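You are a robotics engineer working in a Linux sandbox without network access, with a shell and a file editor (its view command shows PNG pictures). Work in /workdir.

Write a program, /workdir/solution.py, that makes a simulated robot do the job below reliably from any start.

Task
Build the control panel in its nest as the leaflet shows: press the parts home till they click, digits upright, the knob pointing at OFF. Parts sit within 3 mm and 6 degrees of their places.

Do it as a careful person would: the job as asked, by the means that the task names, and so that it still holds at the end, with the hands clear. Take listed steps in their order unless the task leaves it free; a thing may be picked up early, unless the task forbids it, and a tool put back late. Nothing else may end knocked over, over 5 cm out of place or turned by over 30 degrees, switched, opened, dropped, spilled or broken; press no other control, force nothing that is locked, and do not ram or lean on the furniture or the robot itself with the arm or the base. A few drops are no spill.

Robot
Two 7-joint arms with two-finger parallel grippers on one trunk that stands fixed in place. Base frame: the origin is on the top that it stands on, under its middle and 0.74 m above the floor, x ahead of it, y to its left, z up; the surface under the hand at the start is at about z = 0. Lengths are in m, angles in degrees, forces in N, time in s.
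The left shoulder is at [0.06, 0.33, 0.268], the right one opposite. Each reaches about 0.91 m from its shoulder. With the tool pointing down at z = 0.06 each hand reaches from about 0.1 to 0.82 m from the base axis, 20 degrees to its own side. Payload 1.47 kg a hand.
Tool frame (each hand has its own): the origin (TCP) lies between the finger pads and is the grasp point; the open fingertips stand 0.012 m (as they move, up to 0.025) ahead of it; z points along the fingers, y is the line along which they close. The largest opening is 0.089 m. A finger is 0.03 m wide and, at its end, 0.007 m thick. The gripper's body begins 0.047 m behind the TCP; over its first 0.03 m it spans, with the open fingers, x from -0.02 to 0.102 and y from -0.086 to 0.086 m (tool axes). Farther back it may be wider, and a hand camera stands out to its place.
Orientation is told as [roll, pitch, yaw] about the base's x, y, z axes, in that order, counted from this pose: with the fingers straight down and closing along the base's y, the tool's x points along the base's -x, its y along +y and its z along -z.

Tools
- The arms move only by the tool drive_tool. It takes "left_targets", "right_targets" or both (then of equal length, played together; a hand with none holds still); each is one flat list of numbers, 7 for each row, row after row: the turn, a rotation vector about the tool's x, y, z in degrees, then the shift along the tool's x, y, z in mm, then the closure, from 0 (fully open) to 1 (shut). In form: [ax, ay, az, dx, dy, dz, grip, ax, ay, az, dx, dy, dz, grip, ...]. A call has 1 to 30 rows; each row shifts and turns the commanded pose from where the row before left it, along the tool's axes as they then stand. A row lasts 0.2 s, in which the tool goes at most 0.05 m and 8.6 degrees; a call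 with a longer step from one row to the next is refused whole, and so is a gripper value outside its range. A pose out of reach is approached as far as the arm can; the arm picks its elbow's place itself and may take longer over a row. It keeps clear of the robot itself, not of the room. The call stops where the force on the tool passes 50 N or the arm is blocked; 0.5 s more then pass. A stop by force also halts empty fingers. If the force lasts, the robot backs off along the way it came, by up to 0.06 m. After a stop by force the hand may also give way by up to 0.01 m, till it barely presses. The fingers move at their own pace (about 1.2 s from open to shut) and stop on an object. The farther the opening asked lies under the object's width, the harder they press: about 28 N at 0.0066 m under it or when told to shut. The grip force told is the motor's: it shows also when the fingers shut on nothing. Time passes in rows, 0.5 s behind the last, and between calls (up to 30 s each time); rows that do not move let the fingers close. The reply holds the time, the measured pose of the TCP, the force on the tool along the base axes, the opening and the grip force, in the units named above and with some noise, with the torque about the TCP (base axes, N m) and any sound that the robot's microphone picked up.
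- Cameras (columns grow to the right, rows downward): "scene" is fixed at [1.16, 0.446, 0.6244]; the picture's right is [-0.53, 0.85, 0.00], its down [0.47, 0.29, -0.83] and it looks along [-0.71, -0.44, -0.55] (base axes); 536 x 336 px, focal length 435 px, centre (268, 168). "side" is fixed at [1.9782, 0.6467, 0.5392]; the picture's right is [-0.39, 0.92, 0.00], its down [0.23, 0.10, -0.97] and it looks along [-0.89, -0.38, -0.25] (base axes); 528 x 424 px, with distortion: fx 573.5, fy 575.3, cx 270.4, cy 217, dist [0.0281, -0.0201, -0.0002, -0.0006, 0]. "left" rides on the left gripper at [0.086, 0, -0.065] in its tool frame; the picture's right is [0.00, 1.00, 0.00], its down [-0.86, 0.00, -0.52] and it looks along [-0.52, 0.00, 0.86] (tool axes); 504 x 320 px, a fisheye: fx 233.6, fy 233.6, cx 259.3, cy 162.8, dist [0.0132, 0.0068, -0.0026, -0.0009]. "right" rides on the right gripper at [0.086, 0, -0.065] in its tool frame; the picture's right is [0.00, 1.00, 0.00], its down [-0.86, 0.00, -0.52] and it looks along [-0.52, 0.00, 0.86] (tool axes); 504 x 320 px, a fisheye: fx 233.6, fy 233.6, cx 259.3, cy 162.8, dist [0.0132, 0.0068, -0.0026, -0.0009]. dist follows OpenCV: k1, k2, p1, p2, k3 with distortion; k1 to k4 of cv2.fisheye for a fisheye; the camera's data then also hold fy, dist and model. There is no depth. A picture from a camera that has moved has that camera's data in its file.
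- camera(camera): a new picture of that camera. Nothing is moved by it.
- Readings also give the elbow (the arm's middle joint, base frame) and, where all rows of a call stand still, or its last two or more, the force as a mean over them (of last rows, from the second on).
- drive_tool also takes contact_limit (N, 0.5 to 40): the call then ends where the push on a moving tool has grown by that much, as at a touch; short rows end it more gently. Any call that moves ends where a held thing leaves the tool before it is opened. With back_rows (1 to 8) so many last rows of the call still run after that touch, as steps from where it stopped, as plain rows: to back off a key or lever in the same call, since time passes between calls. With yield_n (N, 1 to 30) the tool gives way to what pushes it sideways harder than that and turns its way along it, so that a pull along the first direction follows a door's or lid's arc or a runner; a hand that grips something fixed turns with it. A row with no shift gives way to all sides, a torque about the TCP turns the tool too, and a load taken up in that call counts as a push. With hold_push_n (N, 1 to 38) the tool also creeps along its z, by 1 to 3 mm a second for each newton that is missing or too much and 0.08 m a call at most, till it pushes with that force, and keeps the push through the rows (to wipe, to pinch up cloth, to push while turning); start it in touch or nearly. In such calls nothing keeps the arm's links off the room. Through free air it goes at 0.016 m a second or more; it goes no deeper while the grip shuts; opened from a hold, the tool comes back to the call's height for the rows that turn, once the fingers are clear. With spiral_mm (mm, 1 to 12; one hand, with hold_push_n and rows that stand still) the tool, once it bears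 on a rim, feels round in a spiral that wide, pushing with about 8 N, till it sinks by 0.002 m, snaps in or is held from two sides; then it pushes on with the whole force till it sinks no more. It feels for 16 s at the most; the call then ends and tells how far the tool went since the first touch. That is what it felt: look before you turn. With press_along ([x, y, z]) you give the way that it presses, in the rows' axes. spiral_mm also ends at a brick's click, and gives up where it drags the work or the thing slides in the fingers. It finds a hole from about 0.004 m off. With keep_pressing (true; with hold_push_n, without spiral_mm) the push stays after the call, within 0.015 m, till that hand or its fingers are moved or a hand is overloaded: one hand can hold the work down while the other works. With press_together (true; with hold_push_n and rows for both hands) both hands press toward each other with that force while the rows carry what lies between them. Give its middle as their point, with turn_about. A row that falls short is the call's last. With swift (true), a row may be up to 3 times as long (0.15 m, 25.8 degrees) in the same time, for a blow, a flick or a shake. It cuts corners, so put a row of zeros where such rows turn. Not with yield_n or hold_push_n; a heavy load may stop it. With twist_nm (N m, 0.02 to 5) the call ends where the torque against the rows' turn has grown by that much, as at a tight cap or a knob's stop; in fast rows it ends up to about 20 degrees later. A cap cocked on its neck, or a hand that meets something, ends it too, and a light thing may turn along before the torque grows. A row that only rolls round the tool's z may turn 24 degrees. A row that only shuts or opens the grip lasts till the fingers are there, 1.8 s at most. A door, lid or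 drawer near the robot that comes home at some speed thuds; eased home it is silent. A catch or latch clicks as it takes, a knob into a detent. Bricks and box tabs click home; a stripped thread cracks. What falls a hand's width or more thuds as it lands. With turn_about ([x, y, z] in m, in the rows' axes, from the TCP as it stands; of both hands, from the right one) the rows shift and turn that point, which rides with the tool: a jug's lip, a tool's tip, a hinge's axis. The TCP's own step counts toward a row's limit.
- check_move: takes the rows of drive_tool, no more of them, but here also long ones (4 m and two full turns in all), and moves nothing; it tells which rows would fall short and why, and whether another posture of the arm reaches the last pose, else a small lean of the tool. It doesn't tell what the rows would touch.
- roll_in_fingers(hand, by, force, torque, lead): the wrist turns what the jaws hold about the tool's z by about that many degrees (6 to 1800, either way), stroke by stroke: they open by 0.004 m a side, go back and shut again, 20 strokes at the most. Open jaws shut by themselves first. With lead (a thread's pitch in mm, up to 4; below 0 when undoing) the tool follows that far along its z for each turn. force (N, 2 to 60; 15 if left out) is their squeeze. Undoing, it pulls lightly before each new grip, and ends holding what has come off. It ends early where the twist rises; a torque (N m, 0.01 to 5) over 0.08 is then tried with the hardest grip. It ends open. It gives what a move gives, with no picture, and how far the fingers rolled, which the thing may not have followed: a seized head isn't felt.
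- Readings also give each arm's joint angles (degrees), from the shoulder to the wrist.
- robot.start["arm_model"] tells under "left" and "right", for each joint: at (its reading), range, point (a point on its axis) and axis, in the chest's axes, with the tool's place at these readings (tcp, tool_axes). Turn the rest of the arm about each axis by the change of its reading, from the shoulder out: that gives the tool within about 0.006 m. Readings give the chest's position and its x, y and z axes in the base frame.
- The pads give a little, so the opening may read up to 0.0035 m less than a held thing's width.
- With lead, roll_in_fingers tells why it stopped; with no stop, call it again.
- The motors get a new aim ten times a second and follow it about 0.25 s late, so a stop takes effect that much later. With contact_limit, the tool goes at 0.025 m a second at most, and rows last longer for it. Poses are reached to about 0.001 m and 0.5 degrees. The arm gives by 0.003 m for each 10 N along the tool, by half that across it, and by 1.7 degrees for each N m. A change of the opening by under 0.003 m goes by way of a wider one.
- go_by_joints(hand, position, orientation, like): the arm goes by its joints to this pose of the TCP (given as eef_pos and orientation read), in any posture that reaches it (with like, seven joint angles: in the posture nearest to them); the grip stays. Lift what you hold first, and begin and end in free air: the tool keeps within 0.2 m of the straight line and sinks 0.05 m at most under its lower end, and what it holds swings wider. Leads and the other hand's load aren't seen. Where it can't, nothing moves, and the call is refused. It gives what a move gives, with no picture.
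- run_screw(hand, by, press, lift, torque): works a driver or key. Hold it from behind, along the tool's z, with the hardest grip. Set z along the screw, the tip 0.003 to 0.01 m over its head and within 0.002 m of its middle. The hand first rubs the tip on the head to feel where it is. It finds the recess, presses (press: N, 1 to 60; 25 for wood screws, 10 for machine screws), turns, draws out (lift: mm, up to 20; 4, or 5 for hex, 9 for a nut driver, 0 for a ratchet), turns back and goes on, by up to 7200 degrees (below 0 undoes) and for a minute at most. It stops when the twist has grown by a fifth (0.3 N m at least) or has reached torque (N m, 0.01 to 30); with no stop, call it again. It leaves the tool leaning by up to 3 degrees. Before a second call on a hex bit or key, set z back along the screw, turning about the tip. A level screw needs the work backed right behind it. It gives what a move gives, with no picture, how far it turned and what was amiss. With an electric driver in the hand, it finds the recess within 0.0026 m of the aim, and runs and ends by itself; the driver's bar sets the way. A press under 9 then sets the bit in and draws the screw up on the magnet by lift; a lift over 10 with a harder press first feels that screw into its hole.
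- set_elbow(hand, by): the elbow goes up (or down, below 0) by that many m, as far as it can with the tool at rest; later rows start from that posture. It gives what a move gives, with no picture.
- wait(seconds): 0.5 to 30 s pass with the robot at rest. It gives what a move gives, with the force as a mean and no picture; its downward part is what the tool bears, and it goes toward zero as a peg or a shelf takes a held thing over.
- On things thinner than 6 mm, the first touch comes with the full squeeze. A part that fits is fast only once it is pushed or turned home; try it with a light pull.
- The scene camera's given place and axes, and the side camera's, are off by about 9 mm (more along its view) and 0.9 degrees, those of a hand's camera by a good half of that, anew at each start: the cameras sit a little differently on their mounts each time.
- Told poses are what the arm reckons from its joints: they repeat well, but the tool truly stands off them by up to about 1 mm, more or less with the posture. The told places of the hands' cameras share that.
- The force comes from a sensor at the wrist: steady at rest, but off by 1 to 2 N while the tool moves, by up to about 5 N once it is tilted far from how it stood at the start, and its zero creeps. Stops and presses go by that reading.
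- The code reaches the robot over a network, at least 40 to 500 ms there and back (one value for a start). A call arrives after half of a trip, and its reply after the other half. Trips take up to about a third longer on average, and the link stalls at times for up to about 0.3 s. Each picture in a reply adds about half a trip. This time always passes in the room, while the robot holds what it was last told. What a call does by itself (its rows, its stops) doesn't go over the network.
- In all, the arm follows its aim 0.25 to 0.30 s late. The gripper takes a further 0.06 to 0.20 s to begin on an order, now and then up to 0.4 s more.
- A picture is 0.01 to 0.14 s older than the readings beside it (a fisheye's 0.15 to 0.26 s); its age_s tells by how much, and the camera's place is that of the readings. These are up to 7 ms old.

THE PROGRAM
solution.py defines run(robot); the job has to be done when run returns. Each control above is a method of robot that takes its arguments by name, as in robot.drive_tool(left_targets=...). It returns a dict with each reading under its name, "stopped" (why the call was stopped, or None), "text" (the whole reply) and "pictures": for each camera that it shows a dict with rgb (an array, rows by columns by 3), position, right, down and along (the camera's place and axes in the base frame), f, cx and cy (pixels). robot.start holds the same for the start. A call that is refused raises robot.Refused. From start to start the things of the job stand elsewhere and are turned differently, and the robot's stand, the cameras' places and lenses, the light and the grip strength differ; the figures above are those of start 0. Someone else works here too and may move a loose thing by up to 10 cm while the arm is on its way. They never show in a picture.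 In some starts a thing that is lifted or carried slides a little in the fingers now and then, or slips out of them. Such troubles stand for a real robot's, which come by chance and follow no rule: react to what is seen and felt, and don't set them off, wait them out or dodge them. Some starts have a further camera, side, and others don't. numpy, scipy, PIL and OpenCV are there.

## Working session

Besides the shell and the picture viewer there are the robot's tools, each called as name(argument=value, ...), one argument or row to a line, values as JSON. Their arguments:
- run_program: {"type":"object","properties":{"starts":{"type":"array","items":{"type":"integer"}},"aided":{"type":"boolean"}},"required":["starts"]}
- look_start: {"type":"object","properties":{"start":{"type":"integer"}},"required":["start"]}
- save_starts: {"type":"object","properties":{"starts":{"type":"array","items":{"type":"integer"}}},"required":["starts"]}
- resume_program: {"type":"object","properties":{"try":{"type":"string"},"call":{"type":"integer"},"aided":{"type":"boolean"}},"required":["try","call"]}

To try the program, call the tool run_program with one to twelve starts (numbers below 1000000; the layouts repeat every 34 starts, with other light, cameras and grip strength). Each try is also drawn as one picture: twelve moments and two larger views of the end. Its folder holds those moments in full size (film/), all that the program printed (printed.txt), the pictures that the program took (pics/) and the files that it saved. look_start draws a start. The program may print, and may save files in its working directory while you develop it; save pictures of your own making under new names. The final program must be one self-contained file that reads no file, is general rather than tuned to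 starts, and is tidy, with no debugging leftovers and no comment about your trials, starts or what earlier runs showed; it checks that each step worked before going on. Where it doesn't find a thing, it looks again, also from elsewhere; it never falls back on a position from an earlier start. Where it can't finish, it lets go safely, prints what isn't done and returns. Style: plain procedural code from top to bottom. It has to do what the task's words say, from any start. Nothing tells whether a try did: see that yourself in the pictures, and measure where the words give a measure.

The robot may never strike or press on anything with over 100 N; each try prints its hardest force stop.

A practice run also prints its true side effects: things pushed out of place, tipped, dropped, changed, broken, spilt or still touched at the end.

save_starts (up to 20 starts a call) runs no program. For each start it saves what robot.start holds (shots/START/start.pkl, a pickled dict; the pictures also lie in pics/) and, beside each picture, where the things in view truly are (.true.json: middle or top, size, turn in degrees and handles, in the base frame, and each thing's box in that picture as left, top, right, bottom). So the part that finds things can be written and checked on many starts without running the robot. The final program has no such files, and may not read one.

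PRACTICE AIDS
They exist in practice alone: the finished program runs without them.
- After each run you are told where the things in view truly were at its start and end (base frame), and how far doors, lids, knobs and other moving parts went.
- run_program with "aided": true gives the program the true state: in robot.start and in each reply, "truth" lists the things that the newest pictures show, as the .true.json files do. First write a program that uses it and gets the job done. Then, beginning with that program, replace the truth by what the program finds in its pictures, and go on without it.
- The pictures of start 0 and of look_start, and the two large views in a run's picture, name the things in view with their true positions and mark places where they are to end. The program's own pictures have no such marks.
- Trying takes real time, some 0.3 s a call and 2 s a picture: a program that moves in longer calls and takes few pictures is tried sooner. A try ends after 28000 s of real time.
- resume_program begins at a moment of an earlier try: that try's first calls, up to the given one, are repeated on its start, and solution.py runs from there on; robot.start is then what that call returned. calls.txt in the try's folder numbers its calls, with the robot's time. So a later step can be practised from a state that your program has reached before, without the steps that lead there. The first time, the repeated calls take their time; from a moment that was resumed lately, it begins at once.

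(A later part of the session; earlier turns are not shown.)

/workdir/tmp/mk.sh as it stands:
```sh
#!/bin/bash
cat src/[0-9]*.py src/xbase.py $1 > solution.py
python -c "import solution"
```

```bash
cd /workdir; cat src/00_head.py src/60_moves.py src/80_handling.py | head -c 29500
```

```text
"""Builds the control panel in its nest, step by step as the leaflet shows.

Lengths are in mm and angles in degrees. A pose is a 4 x 4 matrix in the base frame.
"""
from contextlib import suppress
from functools import lru_cache
from heapq import heappop, heappush
from itertools import islice, product
from types import SimpleNamespace

import cv2
import numpy as np
from numpy.linalg import inv, norm
from scipy.spatial.transform import Rotation

# The robot, its newest readings and all that is known of the bench.
job = SimpleNamespace()
dice = np.random.default_rng(1)


# ------------------------------------------------------------------ moving

JOINT_STEP = np.array([2.5, 2.5, 3, 3, 5, 5, 9])
VIEW_LEANS = [(0, 0)] + list(product((25, 50), range(0, 360, 45)))


class Hitch(Exception):
    """A step did not work."""


def note(reply):
    """Keeps a reply's readings and sounds, and counts the catches that hold."""
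    heard = " ".join(line for line in reply["text"].splitlines() if line.startswith("heard"))
    job.read.update(reply)
    job.heard += heard
    job.catches += heard.count("snap") - heard.count("pop")
    if "leant on" in reply["text"]:
        print("Warning: an arm has leant on something.")
    return reply


def told_tool(hand):
    return pose_of(1000 * np.array(job.read[hand + "_eef_pos"]), turn("xyz", job.read[hand + "_orientation"]) @ DOWN)


def tool_pose(hand):
    return pose_of(job.offset[hand]) @ told_tool(hand)


def joints_of(hand):
    return np.array(job.read[hand + "_joint angles"])


def opening_of(hand):
    return 1000 * job.read[hand + "_width"]


def drive(hand, goal, opening=None, pace=25.0, rest=0, **options):
    """Moves the tool in a straight line, about pace mm a row, and then rests for so many rows."""
    if opening is not None:
        job.closure[hand] = float(np.clip(1 - opening / WIDEST, 0, 1))
    start = tool_pose(hand)
    way = difference(start, goal)
    count = min(int(max(norm(way[:3]) / pace, np.degrees(norm(way[3:])) / 8)) + 1, 30 - rest)
    poses = [nudged(start, way * min(index / count, 1)) for index in range(count + rest + 1)]
    rows = []
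    for here, there in zip(poses, poses[1:]):
        step = difference(np.eye(4), inv(here) @ there)
        rows += np.r_[np.degrees(step[3:]), step[:3], job.closure[hand]].round(4).tolist()
    return note(job.robot.drive_tool(**{hand + "_targets": rows}, **options))


def aim(hand, goal):
    """Moves the tool to a pose in free air and corrects what its joints leave over."""
    for _ in range(3):
        if drive(hand, goal, rest=2)["stopped"]:
            raise Hitch(f"the {hand} hand was stopped")
        if norm(difference(tool_pose(hand), goal)[:2]) < 0.3:
            return


def feel_to(hand, goal, pace):
    """Moves the tool gently toward a pose till it is there, bears on something or hears a snap."""
    for _ in range(4):
        before = tool_pose(hand)
        stopped = drive(hand, goal, pace=pace, contact_limit=5)["stopped"]
        if not stopped or "snap" in job.heard or min(norm(difference(tool_pose(hand), pose)[:3]) for pose in (before, goal)) < 1.5:
            return


def swing(hand, joints):
    """Goes to a posture by the joints, in short stages. Tells whether the arm has kept to that way."""
    start = joints_of(hand)
    stride = JOINT_STEP * (6 if arm_room(hand, np.linspace(start, joints, 12)).min() < 30 else 10)
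    for stage in np.linspace(start, joints, int((np.abs(joints - start) / stride).max()) + 2)[1:]:
        goal = link_poses(hand, stage)[0, -1]
        angles = Rotation.from_matrix((goal @ DOWN)[:3, :3]).as_euler("xyz", degrees=True)
        try:
            note(job.robot.go_by_joints(hand=hand, position=((goal[:3, 3] - job.offset[hand]) / 1000).tolist(),
                                        orientation=angles.tolist(), like=stage.tolist()))
        except job.robot.Refused:
            drive(hand, goal)
        if job.read["stopped"]:
            raise Hitch(f"the {hand} arm was stopped or lost its load")
        if norm(balls_of(hand, joints_of(hand)) - balls_of(hand, stage), axis=-1).max() > 45:
            return False
    return True


def hand_room(hand, tool):
    """The least gap round a hand and its load, which also keep above the height of the loose parts."""
    bodies, load = [gripper_at(tool, opening_of(hand))], job.held[hand]
    if load:
        bodies.append(thing_at(load.name, tool @ load.in_hand))
    return min(min(room_round(body, all_but(load) + [IDLE_ARM[hand], KEEP_OUT]), lowest_of(body) - 40) for body in bodies)


def is_free(hand, a, b, ends):
    """Whether the way between two postures has ample room. Near the ends (posture, room) of a route less will do."""
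    joints = np.linspace(a, b, int((np.abs(b - a) / JOINT_STEP).max()) + 2)
    needed = np.min([np.minimum(room - 2 + (np.abs(joints - end) / JOINT_STEP).max(1), AMPLE - 4) for end, room in ends], 0)
    return (np.all(arm_room(hand, joints) > needed)
            and all(hand_room(hand, tool) > need for tool, need in zip(link_poses(hand, joints)[:, -1], needed)))


def route_between(hand, start, goal):
    """Postures that lead freely from start to goal. Where need be, random branches grow from both till they meet."""
    ends = [(end, min(arm_room(hand, end)[0], hand_room(hand, link_poses(hand, end)[0, -1]))) for end in (start, goal)]
    trees, route = ([[start]], [[goal]]), [start, goal] * int(is_free(hand, start, goal, ends))
    for attempt in range(1500):
        if route:
            break
        own, other = trees[attempt % 2], trees[1 - attempt % 2]
        branch = own[dice.integers(len(own))]
        twig = (branch[-1] + (other[0][0] - branch[-1]) * dice.uniform(0, 0.7, 7) * (1, 0.3, 1, 1, 1, 1, 1)
                + dice.normal((0, -2, 0, 0, 0, 0, 0), 3) * JOINT_STEP)
        if in_range(twig, 5) and is_free(hand, twig, branch[-1], ends):
            own.append(branch + [twig])
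            nearest = min(other, key=lambda branch: norm((branch[-1] - twig) / JOINT_STEP))
            if is_free(hand, nearest[-1], twig, ends):
                route = (own[-1] + nearest[::-1])[::-1 if attempt % 2 else 1]
    for index in range(len(route) - 2, 0, -1):
        if is_free(hand, route[index - 1], route[index + 1], ends):
            del route[index]
    return route[1:]


def travel(hand, goal):
    """Takes the arm to a posture, with the other arm parked."""
    if np.any(goal != PARKED[hand]):
        park(OTHER[hand])
    for _ in range(2):
        if not (route := route_between(hand, joints_of(hand), goal)):
            break
        if all(swing(hand, joints) for joints in route):
            return
    raise Hitch(f"the {hand} arm finds no free way")


def park(hand):
    if np.abs(joints_of(hand) - PARKED[hand]).max() > 15:
        travel(hand, PARKED[hand])


def look(hand):
    note(job.robot.wait(seconds=0.5))
    picture = job.robot.camera(camera=hand)["pictures"][hand]
    job.views.append(view_of(hand, picture, told_tool(hand), opening_of(hand)))
    return job.views[-1]


def look_at(point, distance, across=(0, 0, 0), slant=0):
    """Takes a view of a point at about this slant, from a place that is easy to reach and new.

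    The picture's width is turned toward the direction across.
    """
    options, earlier = [], np.reshape([eye_of(view)[:3, 3] for view in job.views], (-1, 3))
    for hand, yaw, (lean, bearing), farther in product(SIDE, range(0, 360, 45), VIEW_LEANS, (0, 70)):
        bearing += np.degrees(np.arctan2(*(point - SHOULDER[hand])[1::-1]))
        eye = shift(*point) @ turn("yz", (lean, bearing)) @ shift(z=distance + farther) @ turn("z", yaw) @ DOWN
        cost = (4 * np.sum(unit(point - earlier) @ eye[:3, 2] > 0.92) + abs(lean - slant) / 15 + farther / 25
                + 6 * np.abs(across @ eye[:3, 1:3]).sum() - SIDE[hand] * point[1] / 300 + dice.uniform(0, 0.5))
        options += [(cost + awkwardness(joints) + np.abs(joints - joints_of(hand)).max() / 100, hand, joints, eye[:3, 3])
                    for joints in postures(hand, eye @ turn("x", -8) @ inv(CAMERA))[:2]]
    costs, eyes = np.array([option[0] for option in options]), np.reshape([option[3] for option in options], (-1, 3))
    for thing in job.things:
        if (gap := gap_to(thing.kind.solids, local(thing.pose, point))) > 0:
            costs += 12 * hidden_by(thing.kind.solids, local(thing.pose, point), local(thing.pose, eyes), min(0.8 * gap, 15))
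    barred = []
    for _, hand, joints, _ in (options[index] for index in np.argsort(costs)):
        if len(barred) > 2 or any(np.abs(joints - other).max() < 40 for other in barred):
            continue
        if arm_room(hand, joints)[0] > AMPLE and hand_room(hand, link_poses(hand, joints)[0, -1]) >= AMPLE:
            with suppress(Hitch):
                travel(hand, joints)
                return look(hand)
            LOG("  barred", hand, joints.round())
            barred.append(joints)
    return None


# ------------------------------------------------------------------ handling a part

def above(tool, access, distance):
    return shift(*distance * access.way) @ tool


def let_go(access):
    """Opens the fingers and draws the hand back."""
    hand = access.hand
    drive(hand, tool_pose(hand), access.opening, rest=2)
    if part := job.held[hand]:
        part.pose, job.held[hand] = tool_pose(hand) @ part.in_hand, None
    drive(hand, above(tool_pose(hand), access, HOVER), pace=12)


def pick_up(part, take):
    hand, width, others = take.hand, take.grip.width, all_but(part)
    travel(hand, take.joints)
    drive(hand, tool_pose(hand), take.opening, rest=2)
    view, pose, slack = look(hand), take.pose, (5, 5, 0.001, 0.001, 0.001, 1)
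    if part.kind.large:
        pose, slack = fitted(part.kind, pose, part.views + [view], others, FREE), (5, 5, 0.5, 0.5, 0.5, 2)
    pose = fitted(part.kind, pose, [view], others, slack)
    LOG("  hover", dd(take.pose, pose), agreement(part.kind, pose[None], [view], others), err(part, pose))
    goal, job.heard = pose @ take.grip.tool, ""
    found_again = any(norm(failed[:3, 3] - goal[:3, 3]) < 15 for failed in job.failed[hand])
    least = (0.3 if found_again else 0.72 if part.kind.large else 0.55) * part.score
    if agreement(part.kind, pose[None], [view], others)[0] < least:
        job.failed[hand].append(goal)
        raise Hitch(f"the {part.name} is no longer where it was")
    aim(hand, above(goal, take, 28))
    feel_to(hand, goal, 5)
    if norm(difference(tool_pose(hand), goal)[:3]) < 2.5:
        drive(hand, tool_pose(hand), width - 8, rest=3)
    LOG("  grip", dd(goal, tool_pose(hand)), round(opening_of(hand) - width, 1))
    if abs(opening_of(hand) - width) > 1.5:
        job.failed[hand].append(goal)
        if opening_of(hand) < width - 6.5:
            forget(part)
        let_go(take)
        raise Hitch(f"the fingers did not close on the {part.name}")
    part.in_hand, job.held[hand] = inv(tool_pose(hand)) @ pose, part
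    part.in_hand[1, 3] = inv(take.grip.tool)[1, 3]
    drive(hand, above(tool_pose(hand), take, HOVER), pace=10)


def check_grip(part, access):
    hand = access.hand
    if opening_of(hand) < access.grip.width - 4:
        part.pose, job.held[hand], job.views = tool_pose(hand) @ part.in_hand, None, []
        forget(part)
        drive(hand, shift(z=20) @ tool_pose(hand), rest=8)
        raise Hitch(f"the {part.name} slipped out of the fingers")


def bring_over(part, put):
    """Carries a part to above its goal and looks how it now sits in the fingers."""
    check_grip(part, put)
    travel(put.hand, put.joints)
    view, tool = look(put.hand), tool_pose(put.hand)
    check_grip(part, put)
    pose = fitted(part.kind, tool @ part.in_hand, [view], (), (1, 1, 0.3, 0.2, 2, 3), tool)
    if part.name == "knob":
        pose = along_stroke(pose, view)
    LOG("  in hand", dd(part.in_hand, inv(tool) @ pose), agreement(part.kind, pose[None], [view], ()), err(part, pose))
    part.pose, part.in_hand = pose, inv(tool) @ pose
    return view


def lay_down(part, put):
    bring_over(part, put)
    goal, job.heard = put.pose @ inv(part.in_hand), ""
    drive(put.hand, above(goal, put, 25))
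    feel_to(put.hand, shift(z=-0.5) @ goal, 2)
    check_grip(part, put)
    LOG("  laid", dd(goal, tool_pose(put.hand)), job.read[put.hand + "_wrist_force"])
    if tool_pose(put.hand)[2, 3] > goal[2, 3] + 10:
        job.failed[put.hand].append(goal)
        drive(put.hand, above(goal, put, HOVER), pace=10)
        raise Hitch(f"the {part.name} can't be laid down there")
    let_go(put)


def seat_pose(seat):
    """A seat's pose, reckoned from the topmost large part that is in place."""
    base = job.built[-1]
    return base.pose @ inv(dict(SEATS).get(base.name, np.eye(4))) @ seat


def knob_error(pose, view, seat):
    return abs(yaw_of(inv(seat_pose(seat)) @ along_stroke(pose, view)))


def press_home(part, put, seat, spiral):
    """Lowers a part into its seat and presses it. Tells whether it clicked or, if it has no catch, went down fully."""
    hand, base = put.hand, job.built[-1]
    view = bring_over(part, put)
    before = base.pose
    base.pose = fitted(base.kind, base.pose, [view], all_but(base), (5, 5, 0.1, 0.05, 0.05, 2))
    goal, job.heard = seat_pose(seat) @ inv(part.in_hand), ""
    aim(hand, shift(z=30) @ goal)
    if part.name == "knob":
        # It may turn in the fingers on its way, and can't be turned once it has clicked.
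        feel_to(hand, shift(z=3) @ goal, 3)
        if "snap" not in job.heard and knob_error(tool_pose(hand) @ part.in_hand, look(hand), seat) > 3.5:
            LOG("  knob turned")
            return False
    feel_to(hand, shift(z=-3) @ goal, 3)
    LOG("  base", dd(before, base.pose)[[0, 1, 5]], "touch", dd(goal, tool_pose(hand))[:3], job.read[hand + "_wrist_force"], job.heard)
    for push in (12, 20):
        if "snap" in job.heard:
            break
        check_grip(part, put)
        high = tool_pose(hand)[2, 3] > goal[2, 3] + 1.3
        drive(hand, tool_pose(hand), rest=6, hold_push_n=push, **({"spiral_mm": spiral} if high else {}))
        LOG("  press", high, dd(goal, tool_pose(hand))[:3], job.read[hand + "_wrist_force"], job.heard, (job.read["stopped"] or "")[30:70])
        if part.name in SILENT and tool_pose(hand)[2, 3] < goal[2, 3] + 1.3:
            return True
    return "snap" in job.heard


def put_in(part, put, seat):
    """Presses a part home, lets go of it and looks whether it sits in its place."""
    for spiral in (3, 5):
        if press_home(part, put, seat, spiral):
            break
        drive(put.hand, above(tool_pose(put.hand), put, HOVER), pace=10)
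    else:
        job.failed[put.hand].append(put.pose @ put.grip.tool)
        raise Hitch(f"the {part.name} won't go home")
    let_go(put)
    view = look(put.hand)
    part.pose = fitted(part.kind, seat_pose(seat), [view], all_but(part))
    LOG("  seated", dd(seat_pose(seat), part.pose)[[0, 1, 5]], agreement(part.kind, part.pose[None], [view], all_but(part)), job.heard, err(part, part.pose))
    if agreement(part.kind, part.pose[None], [view], all_but(part))[0] < 0.3:
        forget(part)
        raise Hitch(f"the {part.name} does not show in its place")
    if part.name == "knob" and knob_error(part.pose, view, seat) > 6:
        print("Not done: the knob is on, but it does not point at OFF.")
    if part.name == "knob": print("KNOB", round(yaw_of(inv(seat_pose(seat)) @ along_stroke(part.pose, view)), 1))  # LOG(
    part.seated = True
    if part.kind.large:
        job.built.append(part)


def press_on(part):
    """Presses on a part that is in its seat with the shut fingers, if they can get at it."""
    top = part.kind.middle[2] + part.kind.size[2] / 2
    options = [(abs(y), hand, part.pose, grip_at(shift(0, y, top) @ turn("z", yaw) @ DOWN, 2, 0))
               for hand, y, yaw in product(SIDE, (0, -4, 12), range(0, 360, 90))]
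    if push := next(cheapest_first(part, options), None):
        hand, goal, job.heard = push.hand, part.pose @ push.grip.tool, ""
        travel(hand, push.joints)
        drive(hand, tool_pose(hand), push.grip.width, rest=2)
        aim(hand, above(goal, push, 20))
        feel_to(hand, above(goal, push, -3), 3)
        drive(hand, tool_pose(hand), rest=6, hold_push_n=12)
        LOG("  pressed on", part.name, dd(goal, tool_pose(hand))[:3], job.read[hand + "_wrist_force"], job.heard, job.catches)
        drive(hand, above(goal, push, HOVER), pace=12)


def make_fast(seat):
    """While a catch has popped open, presses on the parts that are in, the nearest to a seat first."""
    parts = [thing for thing in job.things if thing.seated and thing.name not in SILENT]
    for part in 2 * sorted(parts, key=lambda part: norm(part.pose[:3, 3] - seat_pose(seat)[:3, 3])):
        if job.catches < len(parts):
            print(f"A catch has popped open, so the {part.name} is pressed again.")
            with suppress(Hitch, job.robot.Refused):
                press_on(part)
    if job.catches < len(parts):
        print("Not done: a catch has popped open and won't click again.")
    job.catches = len(parts)


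def transfer(part, take, put, seat=None):
    """Takes a part to its seat, or else to a free spot. If that fails, it is laid back, or else set down right there."""
    try:
        pick_up(part, take)
        if seat is None:
            lay_down(part, put)
        else:
            put_in(part, put, seat)
    finally:
        if job.held[take.hand]:
            with suppress(Hitch, job.robot.Refused):
                lay_down(part, take)
        if job.held[take.hand]:
            job.heard = ""
            feel_to(take.hand, shift(z=20 - tool_pose(take.hand)[2, 3]) @ tool_pose(take.hand), 10)
            let_go(take)


def in_the_way(part, goal):
    """The loose parts that lie on a part or on its seat."""
    lifted = thing_at(part.name, shift(z=12) @ part.pose)
    return [other for other in loose(PARTS) if other is not part and (
        gap_between(other, goal) < 8 or gap_between(other, lifted) < -1 and middle_of(other)[2] > middle_of(part)[2])]


def fit(name, seat):
    """Does one step of the leaflet. Where the part can't go straight in, it or a neighbour is first laid elsewhere."""
    neighbours, vain_searches = [], 0
    for attempt in range(24):
        if attempt % 8 == 0:
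            job.failed = {hand: [] for hand in SIDE}
        try:
            if missing(name) and vain_searches < (1 if loose([name]) else 3):
                search(name)
                vain_searches += missing(name) > 0
            if not loose([name]):
                raise Hitch(f"no {name} is to be seen")
            goal = thing_at(name, seat_pose(seat))
            part = max(loose([name]), key=lambda part: room_round(part, all_but(part)) - tilt_of(part.pose) + dice.uniform(0, 5))
            blockers, neighbours = neighbours or in_the_way(part, goal), []
            part = examine(dice.choice(blockers) if blockers else part)
            LOG(part.name.upper(), pp(part.pose), round(part.score, 2), round(part.merit, 2), round(job.read["time"]), err(part, part.pose))
            if not blockers and (plan := plan_to_fit(part, goal.pose)):
                transfer(part, *plan, seat)
                return
            if not (plan := plan_to_move(part)):
                neighbours = [other for other in loose(PARTS) if other is not part and gap_between(part, other, 45) < 45]
                raise Hitch(f"the hands can't get at the {part.name}")
            LOG("MOVE", part.name, plan[0].hand, pp(plan[0].pose @ plan[0].grip.tool), "->", pp(plan[1].pose @ plan[1].grip.tool))
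            transfer(part, *plan)
        except (Hitch, job.robot.Refused) as hitch:
            LOG("HITCH", hitch)
            print(f"Trying again: {hitch}.")
    raise Hitch(f"the {name} could not be put in")


def begin(robot):
    pictures = robot.start["pictures"]
    job.robot, job.read, job.heard, job.catches = robot, dict(robot.start), "", 0
    job.things, job.built, job.views = [thing_at(*each) for each in STAND], [], []
    job.absent, job.vanished = ({name: [] for name in KINDS} for _ in range(2))
    job.held, job.closure = dict.fromkeys(SIDE), dict.fromkeys(SIDE, 0.0)
    job.bare = np.zeros(BENCH.shape[:2], bool)
    job.offset = {hand: np.zeros(3) for hand in SIDE}
    job.mount = {hand: inv(told_tool(hand)) @ told_pose(pictures[hand]) for hand in SIDE}
    job.table = {hand: table_tone(pictures[hand]) for hand in SIDE}


def run(robot):
    begin(robot)
    to_do = list(SEATS)
    try:
        take_stock()
        LOG("STOCK", stock())
        while to_do:
            fit(*to_do[0])
            name, seat = to_do.pop(0)
            make_fast(seat)
            if name in PERCHED:
                with suppress(Hitch, robot.Refused):
                    restock()
        print("All parts are in.")
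    except (Hitch, robot.Refused) as hitch:
        print(f"Stopped: {hitch}. Not put in: {', '.join(name for name, _ in to_do)}.")
    for hand in SIDE:
        with suppress(Hitch, robot.Refused):
            park(hand)
```

```bash
cd /workdir; cat src/80_handling.py | tail -n 120; cat src/70_survey.py
```

```text
def press_on(part):
    """Presses on a part that is in its seat with the shut fingers, if they can get at it."""
    top = part.kind.middle[2] + part.kind.size[2] / 2
    options = [(abs(y), hand, part.pose, grip_at(shift(0, y, top) @ turn("z", yaw) @ DOWN, 2, 0))
               for hand, y, yaw in product(SIDE, (0, -4, 12), range(0, 360, 90))]
    if push := next(cheapest_first(part, options), None):
        hand, goal, job.heard = push.hand, part.pose @ push.grip.tool, ""
        travel(hand, push.joints)
        drive(hand, tool_pose(hand), push.grip.width, rest=2)
        aim(hand, above(goal, push, 20))
        feel_to(hand, above(goal, push, -3), 3)
        drive(hand, tool_pose(hand), rest=6, hold_push_n=12)
        LOG("  pressed on", part.name, dd(goal, tool_pose(hand))[:3], job.read[hand + "_wrist_force"], job.heard, job.catches)
        drive(hand, above(goal, push, HOVER), pace=12)


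def make_fast(seat):
    """While a catch has popped open, presses on the parts that are in, the nearest to a seat first."""
    parts = [thing for thing in job.things if thing.seated and thing.name not in SILENT]
    for part in 2 * sorted(parts, key=lambda part: norm(part.pose[:3, 3] - seat_pose(seat)[:3, 3])):
        if job.catches < len(parts):
            print(f"A catch has popped open, so the {part.name} is pressed again.")
            with suppress(Hitch, job.robot.Refused):
                press_on(part)
    if job.catches < len(parts):
        print("Not done: a catch has popped open and won't click again.")
    job.catches = len(parts)


def transfer(part, take, put, seat=None):
    """Takes a part to its seat, or else to a free spot. If that fails, it is laid back, or else set down right there."""
    try:
        pick_up(part, take)
        if seat is None:
            lay_down(part, put)
        else:
            put_in(part, put, seat)
    finally:
        if job.held[take.hand]:
            with suppress(Hitch, job.robot.Refused):
                lay_down(part, take)
        if job.held[take.hand]:
            job.heard = ""
            feel_to(take.hand, shift(z=20 - tool_pose(take.hand)[2, 3]) @ tool_pose(take.hand), 10)
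            let_go(take)


def in_the_way(part, goal):
    """The loose parts that lie on a part or on its seat."""
    lifted = thing_at(part.name, shift(z=12) @ part.pose)
    return [other for other in loose(PARTS) if other is not part and (
        gap_between(other, goal) < 8 or gap_between(other, lifted) < -1 and middle_of(other)[2] > middle_of(part)[2])]


def fit(name, seat):
    """Does one step of the leaflet. Where the part can't go straight in, it or a neighbour is first laid elsewhere."""
    neighbours, vain_searches = [], 0
    for attempt in range(24):
        if attempt % 8 == 0:
            job.failed = {hand: [] for hand in SIDE}
        try:
            if missing(name) and vain_searches < (1 if loose([name]) else 3):
                search(name)
                vain_searches += missing(name) > 0
            if not loose([name]):
                raise Hitch(f"no {name} is to be seen")
            goal = thing_at(name, seat_pose(seat))
            part = max(loose([name]), key=lambda part: room_round(part, all_but(part)) - tilt_of(part.pose) + dice.uniform(0, 5))
            blockers, neighbours = neighbours or in_the_way(part, goal), []
            part = examine(dice.choice(blockers) if blockers else part)
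            LOG(part.name.upper(), pp(part.pose), round(part.score, 2), round(part.merit, 2), round(job.read["time"]), err(part, part.pose))
            if not blockers and (plan := plan_to_fit(part, goal.pose)):
                transfer(part, *plan, seat)
                return
            if not (plan := plan_to_move(part)):
                neighbours = [other for other in loose(PARTS) if other is not part and gap_between(part, other, 45) < 45]
                raise Hitch(f"the hands can't get at the {part.name}")
            LOG("MOVE", part.name, plan[0].hand, pp(plan[0].pose @ plan[0].grip.tool), "->", pp(plan[1].pose @ plan[1].grip.tool))
            transfer(part, *plan)
        except (Hitch, job.robot.Refused) as hitch:
            LOG("HITCH", hitch)
            print(f"Trying again: {hitch}.")
    raise Hitch(f"the {name} could not be put in")


def begin(robot):
    pictures = robot.start["pictures"]
    job.robot, job.read, job.heard, job.catches = robot, dict(robot.start), "", 0
    job.things, job.built, job.views = [thing_at(*each) for each in STAND], [], []
    job.absent, job.vanished = ({name: [] for name in KINDS} for _ in range(2))
    job.held, job.closure = dict.fromkeys(SIDE), dict.fromkeys(SIDE, 0.0)
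    job.bare = np.zeros(BENCH.shape[:2], bool)
    job.offset = {hand: np.zeros(3) for hand in SIDE}
    job.mount = {hand: inv(told_tool(hand)) @ told_pose(pictures[hand]) for hand in SIDE}
    job.table = {hand: table_tone(pictures[hand]) for hand in SIDE}


def run(robot):
    begin(robot)
    to_do = list(SEATS)
    try:
        take_stock()
        LOG("STOCK", stock())
        while to_do:
            fit(*to_do[0])
            name, seat = to_do.pop(0)
            make_fast(seat)
            if name in PERCHED:
                with suppress(Hitch, robot.Refused):
                    restock()
        print("All parts are in.")
    except (Hitch, robot.Refused) as hitch:
        print(f"Stopped: {hitch}. Not put in: {', '.join(name for name, _ in to_do)}.")
    for hand in SIDE:
        with suppress(Hitch, robot.Refused):
            park(hand)


# ------------------------------------------------------------------ taking stock

def look_round(ahead):
    """Views the bench from high up between the arms. The elbows are drawn in first, away from the wall."""
    for hand in sorted(SIDE, key=lambda hand: abs(told_tool(hand)[1, 3])):
        swing(hand, np.array([15, -10, 0, 100, 0, 90, joints_of(hand)[6]]))
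    for hand, side in SIDE.items():
        for x, y, z, yaw, pitch in ((480, 120, 240, 20, 0), (440, 160, 210, 105, 25), (370, 80, 200, 180, 20),
                                    (360, 80, 200, 270, 0), (460, 60, 210, 280, 25), (460, 60, 230, 200, 0)):
            travel(hand, postures(hand, shift(x + ahead, side * y, z) @ turn("yz", (pitch, side * yaw)) @ DOWN)[0])
            look(hand)


def find_nest():
    """Finds the nest and the other large things, and learns from their edges how the cameras are mounted."""
    for reaches in (np.geomspace(10, 3, 10), np.geomspace(4, 1.5, 5)):
        del job.things[len(STAND):]
        for name in LARGE_THINGS:
            detect([name])
        calibrate(job.views, loose(LARGE_THINGS), reaches)


def find_leaflet(nest):
    """The leaflet stands behind the nest and leans back. Its foot is the front of a wide pale patch."""
    pale = map_of(job.views, -14)[..., list(COLOURS).index("pale")]
    strip = np.array(list(product(range(-255, 256, 10), range(-15, 16, 6), [0])))
    signs = np.where((np.abs(strip[:, 0]) < 210) & (strip[:, 1] > 0), 1, -1)
    feet = [nest @ shift(x, y) @ turn("z", yaw)
            for x, y, yaw in product(range(-150, 151, 10), range(250, 410, 4), np.arange(-9, 9.1, 1.5))]
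    merits = [signs @ pale[cell_at(carry(foot, strip))] for foot in feet]
    return thing_at("leaflet", feet[np.argmax(merits)] @ turn("x", 60))


def take_stock():
    for ahead in (0, 80):
        look_round(ahead)
        find_nest()
        if known("nest"):
            break
    else:
        raise Hitch("the nest is not to be seen")
    nest = known("nest").pose
    stand_ins = [thing_at("leaflet", nest @ shift(x, 280) @ turn("x", 60)) for x in (-70, 70)]
    job.things += [thing_at("wall and meter", nest)] + stand_ins
    for x, y in ((0, 230), (340, 150), (-340, 150), (340, -190), (-340, -190)):
        look_at(carry(nest, (x, y, 0)), 300)
    job.things = all_but(*stand_ins, *loose(PARTS))
    job.things.append(find_leaflet(nest))
    for name in LARGE_THINGS:
        detect([name])
    calibrate(job.views, loose(LARGE_THINGS), (3, 2, 2, 1.5, 1.5, 1.5))
    detect(["rack"])
    detect(SMALL_PARTS)
    job.built.append(known("nest"))


def drop_views():
    """Keeps of the views only where they showed the bare table."""
    job.bare |= map_of(job.views, -12)[..., 0] > 0.4
    for keeper in [job] + job.things:
        keeper.views = []


def restock():
    """Looks at the racks and at what else the large parts have been hiding."""
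    drop_views()
    for x in (-260, -120, 120, 260):
        look_at(carry(known("nest").pose, (x, 120, 0)), 260)
    job.things = all_but(*loose(["rack"]))
    detect(["rack"])
    detect(SMALL_PARTS, (LIKELY + SURE) / 2)
    LOG("STOCK", stock())


def loose(names):
    return [thing for thing in job.things if thing.name in names and not thing.seated]


def forget(part):
    job.things = all_but(part)
    job.absent[part.name].append(middle_of(part))


def read_mark(knob):
    """Settles by its stroke which way round the knob is."""
    x, y, _ = mark_on(knob, knob.pose)[0]
    knob.pose = knob.pose @ turn("z", np.degrees(np.arctan2(-x, y)))


def read_digits(display):
    """Settles which way round the display is: it has a digit at its left end and a blank above the unit at its right."""
    digit = np.array(list(product(range(-17, -9), range(-5, 2), [20])))
    display.pose = max(display.pose, display.pose @ turn("z", 180), key=lambda pose: sum(
        sample(view.rgb, project(view, carry(pose, digit))).mean() for view in display.views))


def is_gone(thing, neighbour):
    """Whether the views show a thing's place well, and it isn't there."""
    others = all_but(thing) + [neighbour]
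    views = [view for view in job.views if in_sight(view, carry(thing.pose, thing.kind.skin), others).mean() > 0.7]
    return views and agreement(thing.kind, thing.pose[None], views, others)[0] < 0.2


def look_closely(supposed):
    """Takes a part off the list and two close views of its place. Returns the part as they show it, or None."""
    place, large = middle_of(supposed), supposed.kind.large
    for _ in range(2):
        look_at(place, 210 if large else 170, supposed.pose[:3, 0] * large)
    job.things = all_but(supposed)
    for thing in loose(PARTS):
        if gap_between(supposed, thing, 120) < 120 and is_gone(thing, supposed):
            job.things = all_but(thing)
            job.vanished[thing.name].append(thing)
            LOG("  gone", thing.name, pp(thing.pose), err(thing, thing.pose))
    spot = supposed.pose if large else shift(*place[:2], deck_heights()[cell_at(place)] * (lowest_of(supposed) > 2))
    part = max(guesses_at(supposed.name, spot), key=lambda guess: guess.merit)
    if part.merit > (0.55 if large else 1.0):
        return part
    LOG("  merit", round(part.merit, 2), pp(part.pose), err(part, part.pose))
    forget(supposed)
    return None


def comb_decks(name):
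    """A part that has fallen on a thing of its own colour shows only by its shape. Tries every place for that."""
    floor = deck_heights()
    places = np.dstack([BENCH, floor])[::4, ::4][floor[::4, ::4] > 0]
    hints = [guess for place in places for guess in guesses_at(name, shift(*place)) if room_round(guess, job.things) > -2.5]
    fresh = (hint for hint in sorted(hints, key=lambda hint: -hint.merit - 2 * hint.shading) if not doubts_about(hint))
    for hint in islice(fresh, 4):
        LOG("  comb", pp(hint.pose), round(hint.merit, 2), round(hint.shading, 2), err(hint, hint.pose))
        if part := look_closely(hint):
            if part.shading > 0.25:
                job.things.append(part)
                return
            forget(hint)


def search(name):
    """Looks over the bench, beginning where the part was seen last. Ever fainter hints get a close look."""
    nest, large = known("nest").pose, KINDS[name].large
    while job.vanished[name]:
        drop_views()
        if (part := look_closely(job.vanished[name].pop())) and (large or room_round(part, job.things) > -2.5):
            job.things.append(part)
            return
    first = ([nest[:3, 3]] + job.absent[name])[-1] * (1, 1, 0)
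    places = [first, first] + list(carry(nest, list(product(range(-450, 451, 180), (-300, -120, 50, 220), [0]))))
    drop_views()
    for count, place in enumerate(sorted(places, key=lambda place: norm(place - first))):
        look_at(place, 240)
        least = LIKELY if large else np.interp(count, (3, 14, len(places) - 1), (SURE, 1.8, LIKELY))
        for on_decks in [False] * (count > 0) + [True] * (count % 3 == 1 and not large):
            for hint in detect([name], least, on_decks):
                LOG("  hint", count, pp(hint.pose), round(hint.merit, 2), on_decks, err(hint, hint.pose))
                if part := look_closely(hint):
                    job.things.append(part)
            if not missing(name):
                return
    if not large and not loose([name]):
        comb_decks(name)


def examine(supposed):
    """Makes sure where and how a part lies. Returns the part as it is now seen."""
    name, large = supposed.name, supposed.kind.large
    drop_views()
    if not (part := look_closely(supposed)):
        detect([name], LIKELY if large else SURE)
        raise Hitch(f"the {name} is not where it was")
    if not large and (settle_pose(part) < 0.05 or part.merit < LIKELY):
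        for _ in range(2):
            look_at(middle_of(part), 170, np.cross(UP, part.pose[:3, 2]) * (name in TINTS), slant=50)
        part.views = best_views(part)
        settle_pose(part)
    job.things.append(part)
    detect(SMALL_PARTS, SURE)
    if norm((middle_of(part) - middle_of(supposed))[:2]) > 14:
        raise Hitch(f"the {name} has been moved")
    if name == "knob" and not is_tipped(part.pose):
        read_mark(part)
    if name == "display":
        read_digits(part)
    return part
```

```bash
cd /workdir; tmp/mk.sh; cp -r src old/src_043; free -m; nproc
```

```text
               total        used        free      shared  buff/cache   available
Mem:            3984         376        2667          13        1194        3608
Swap:              0           0           0
2
```

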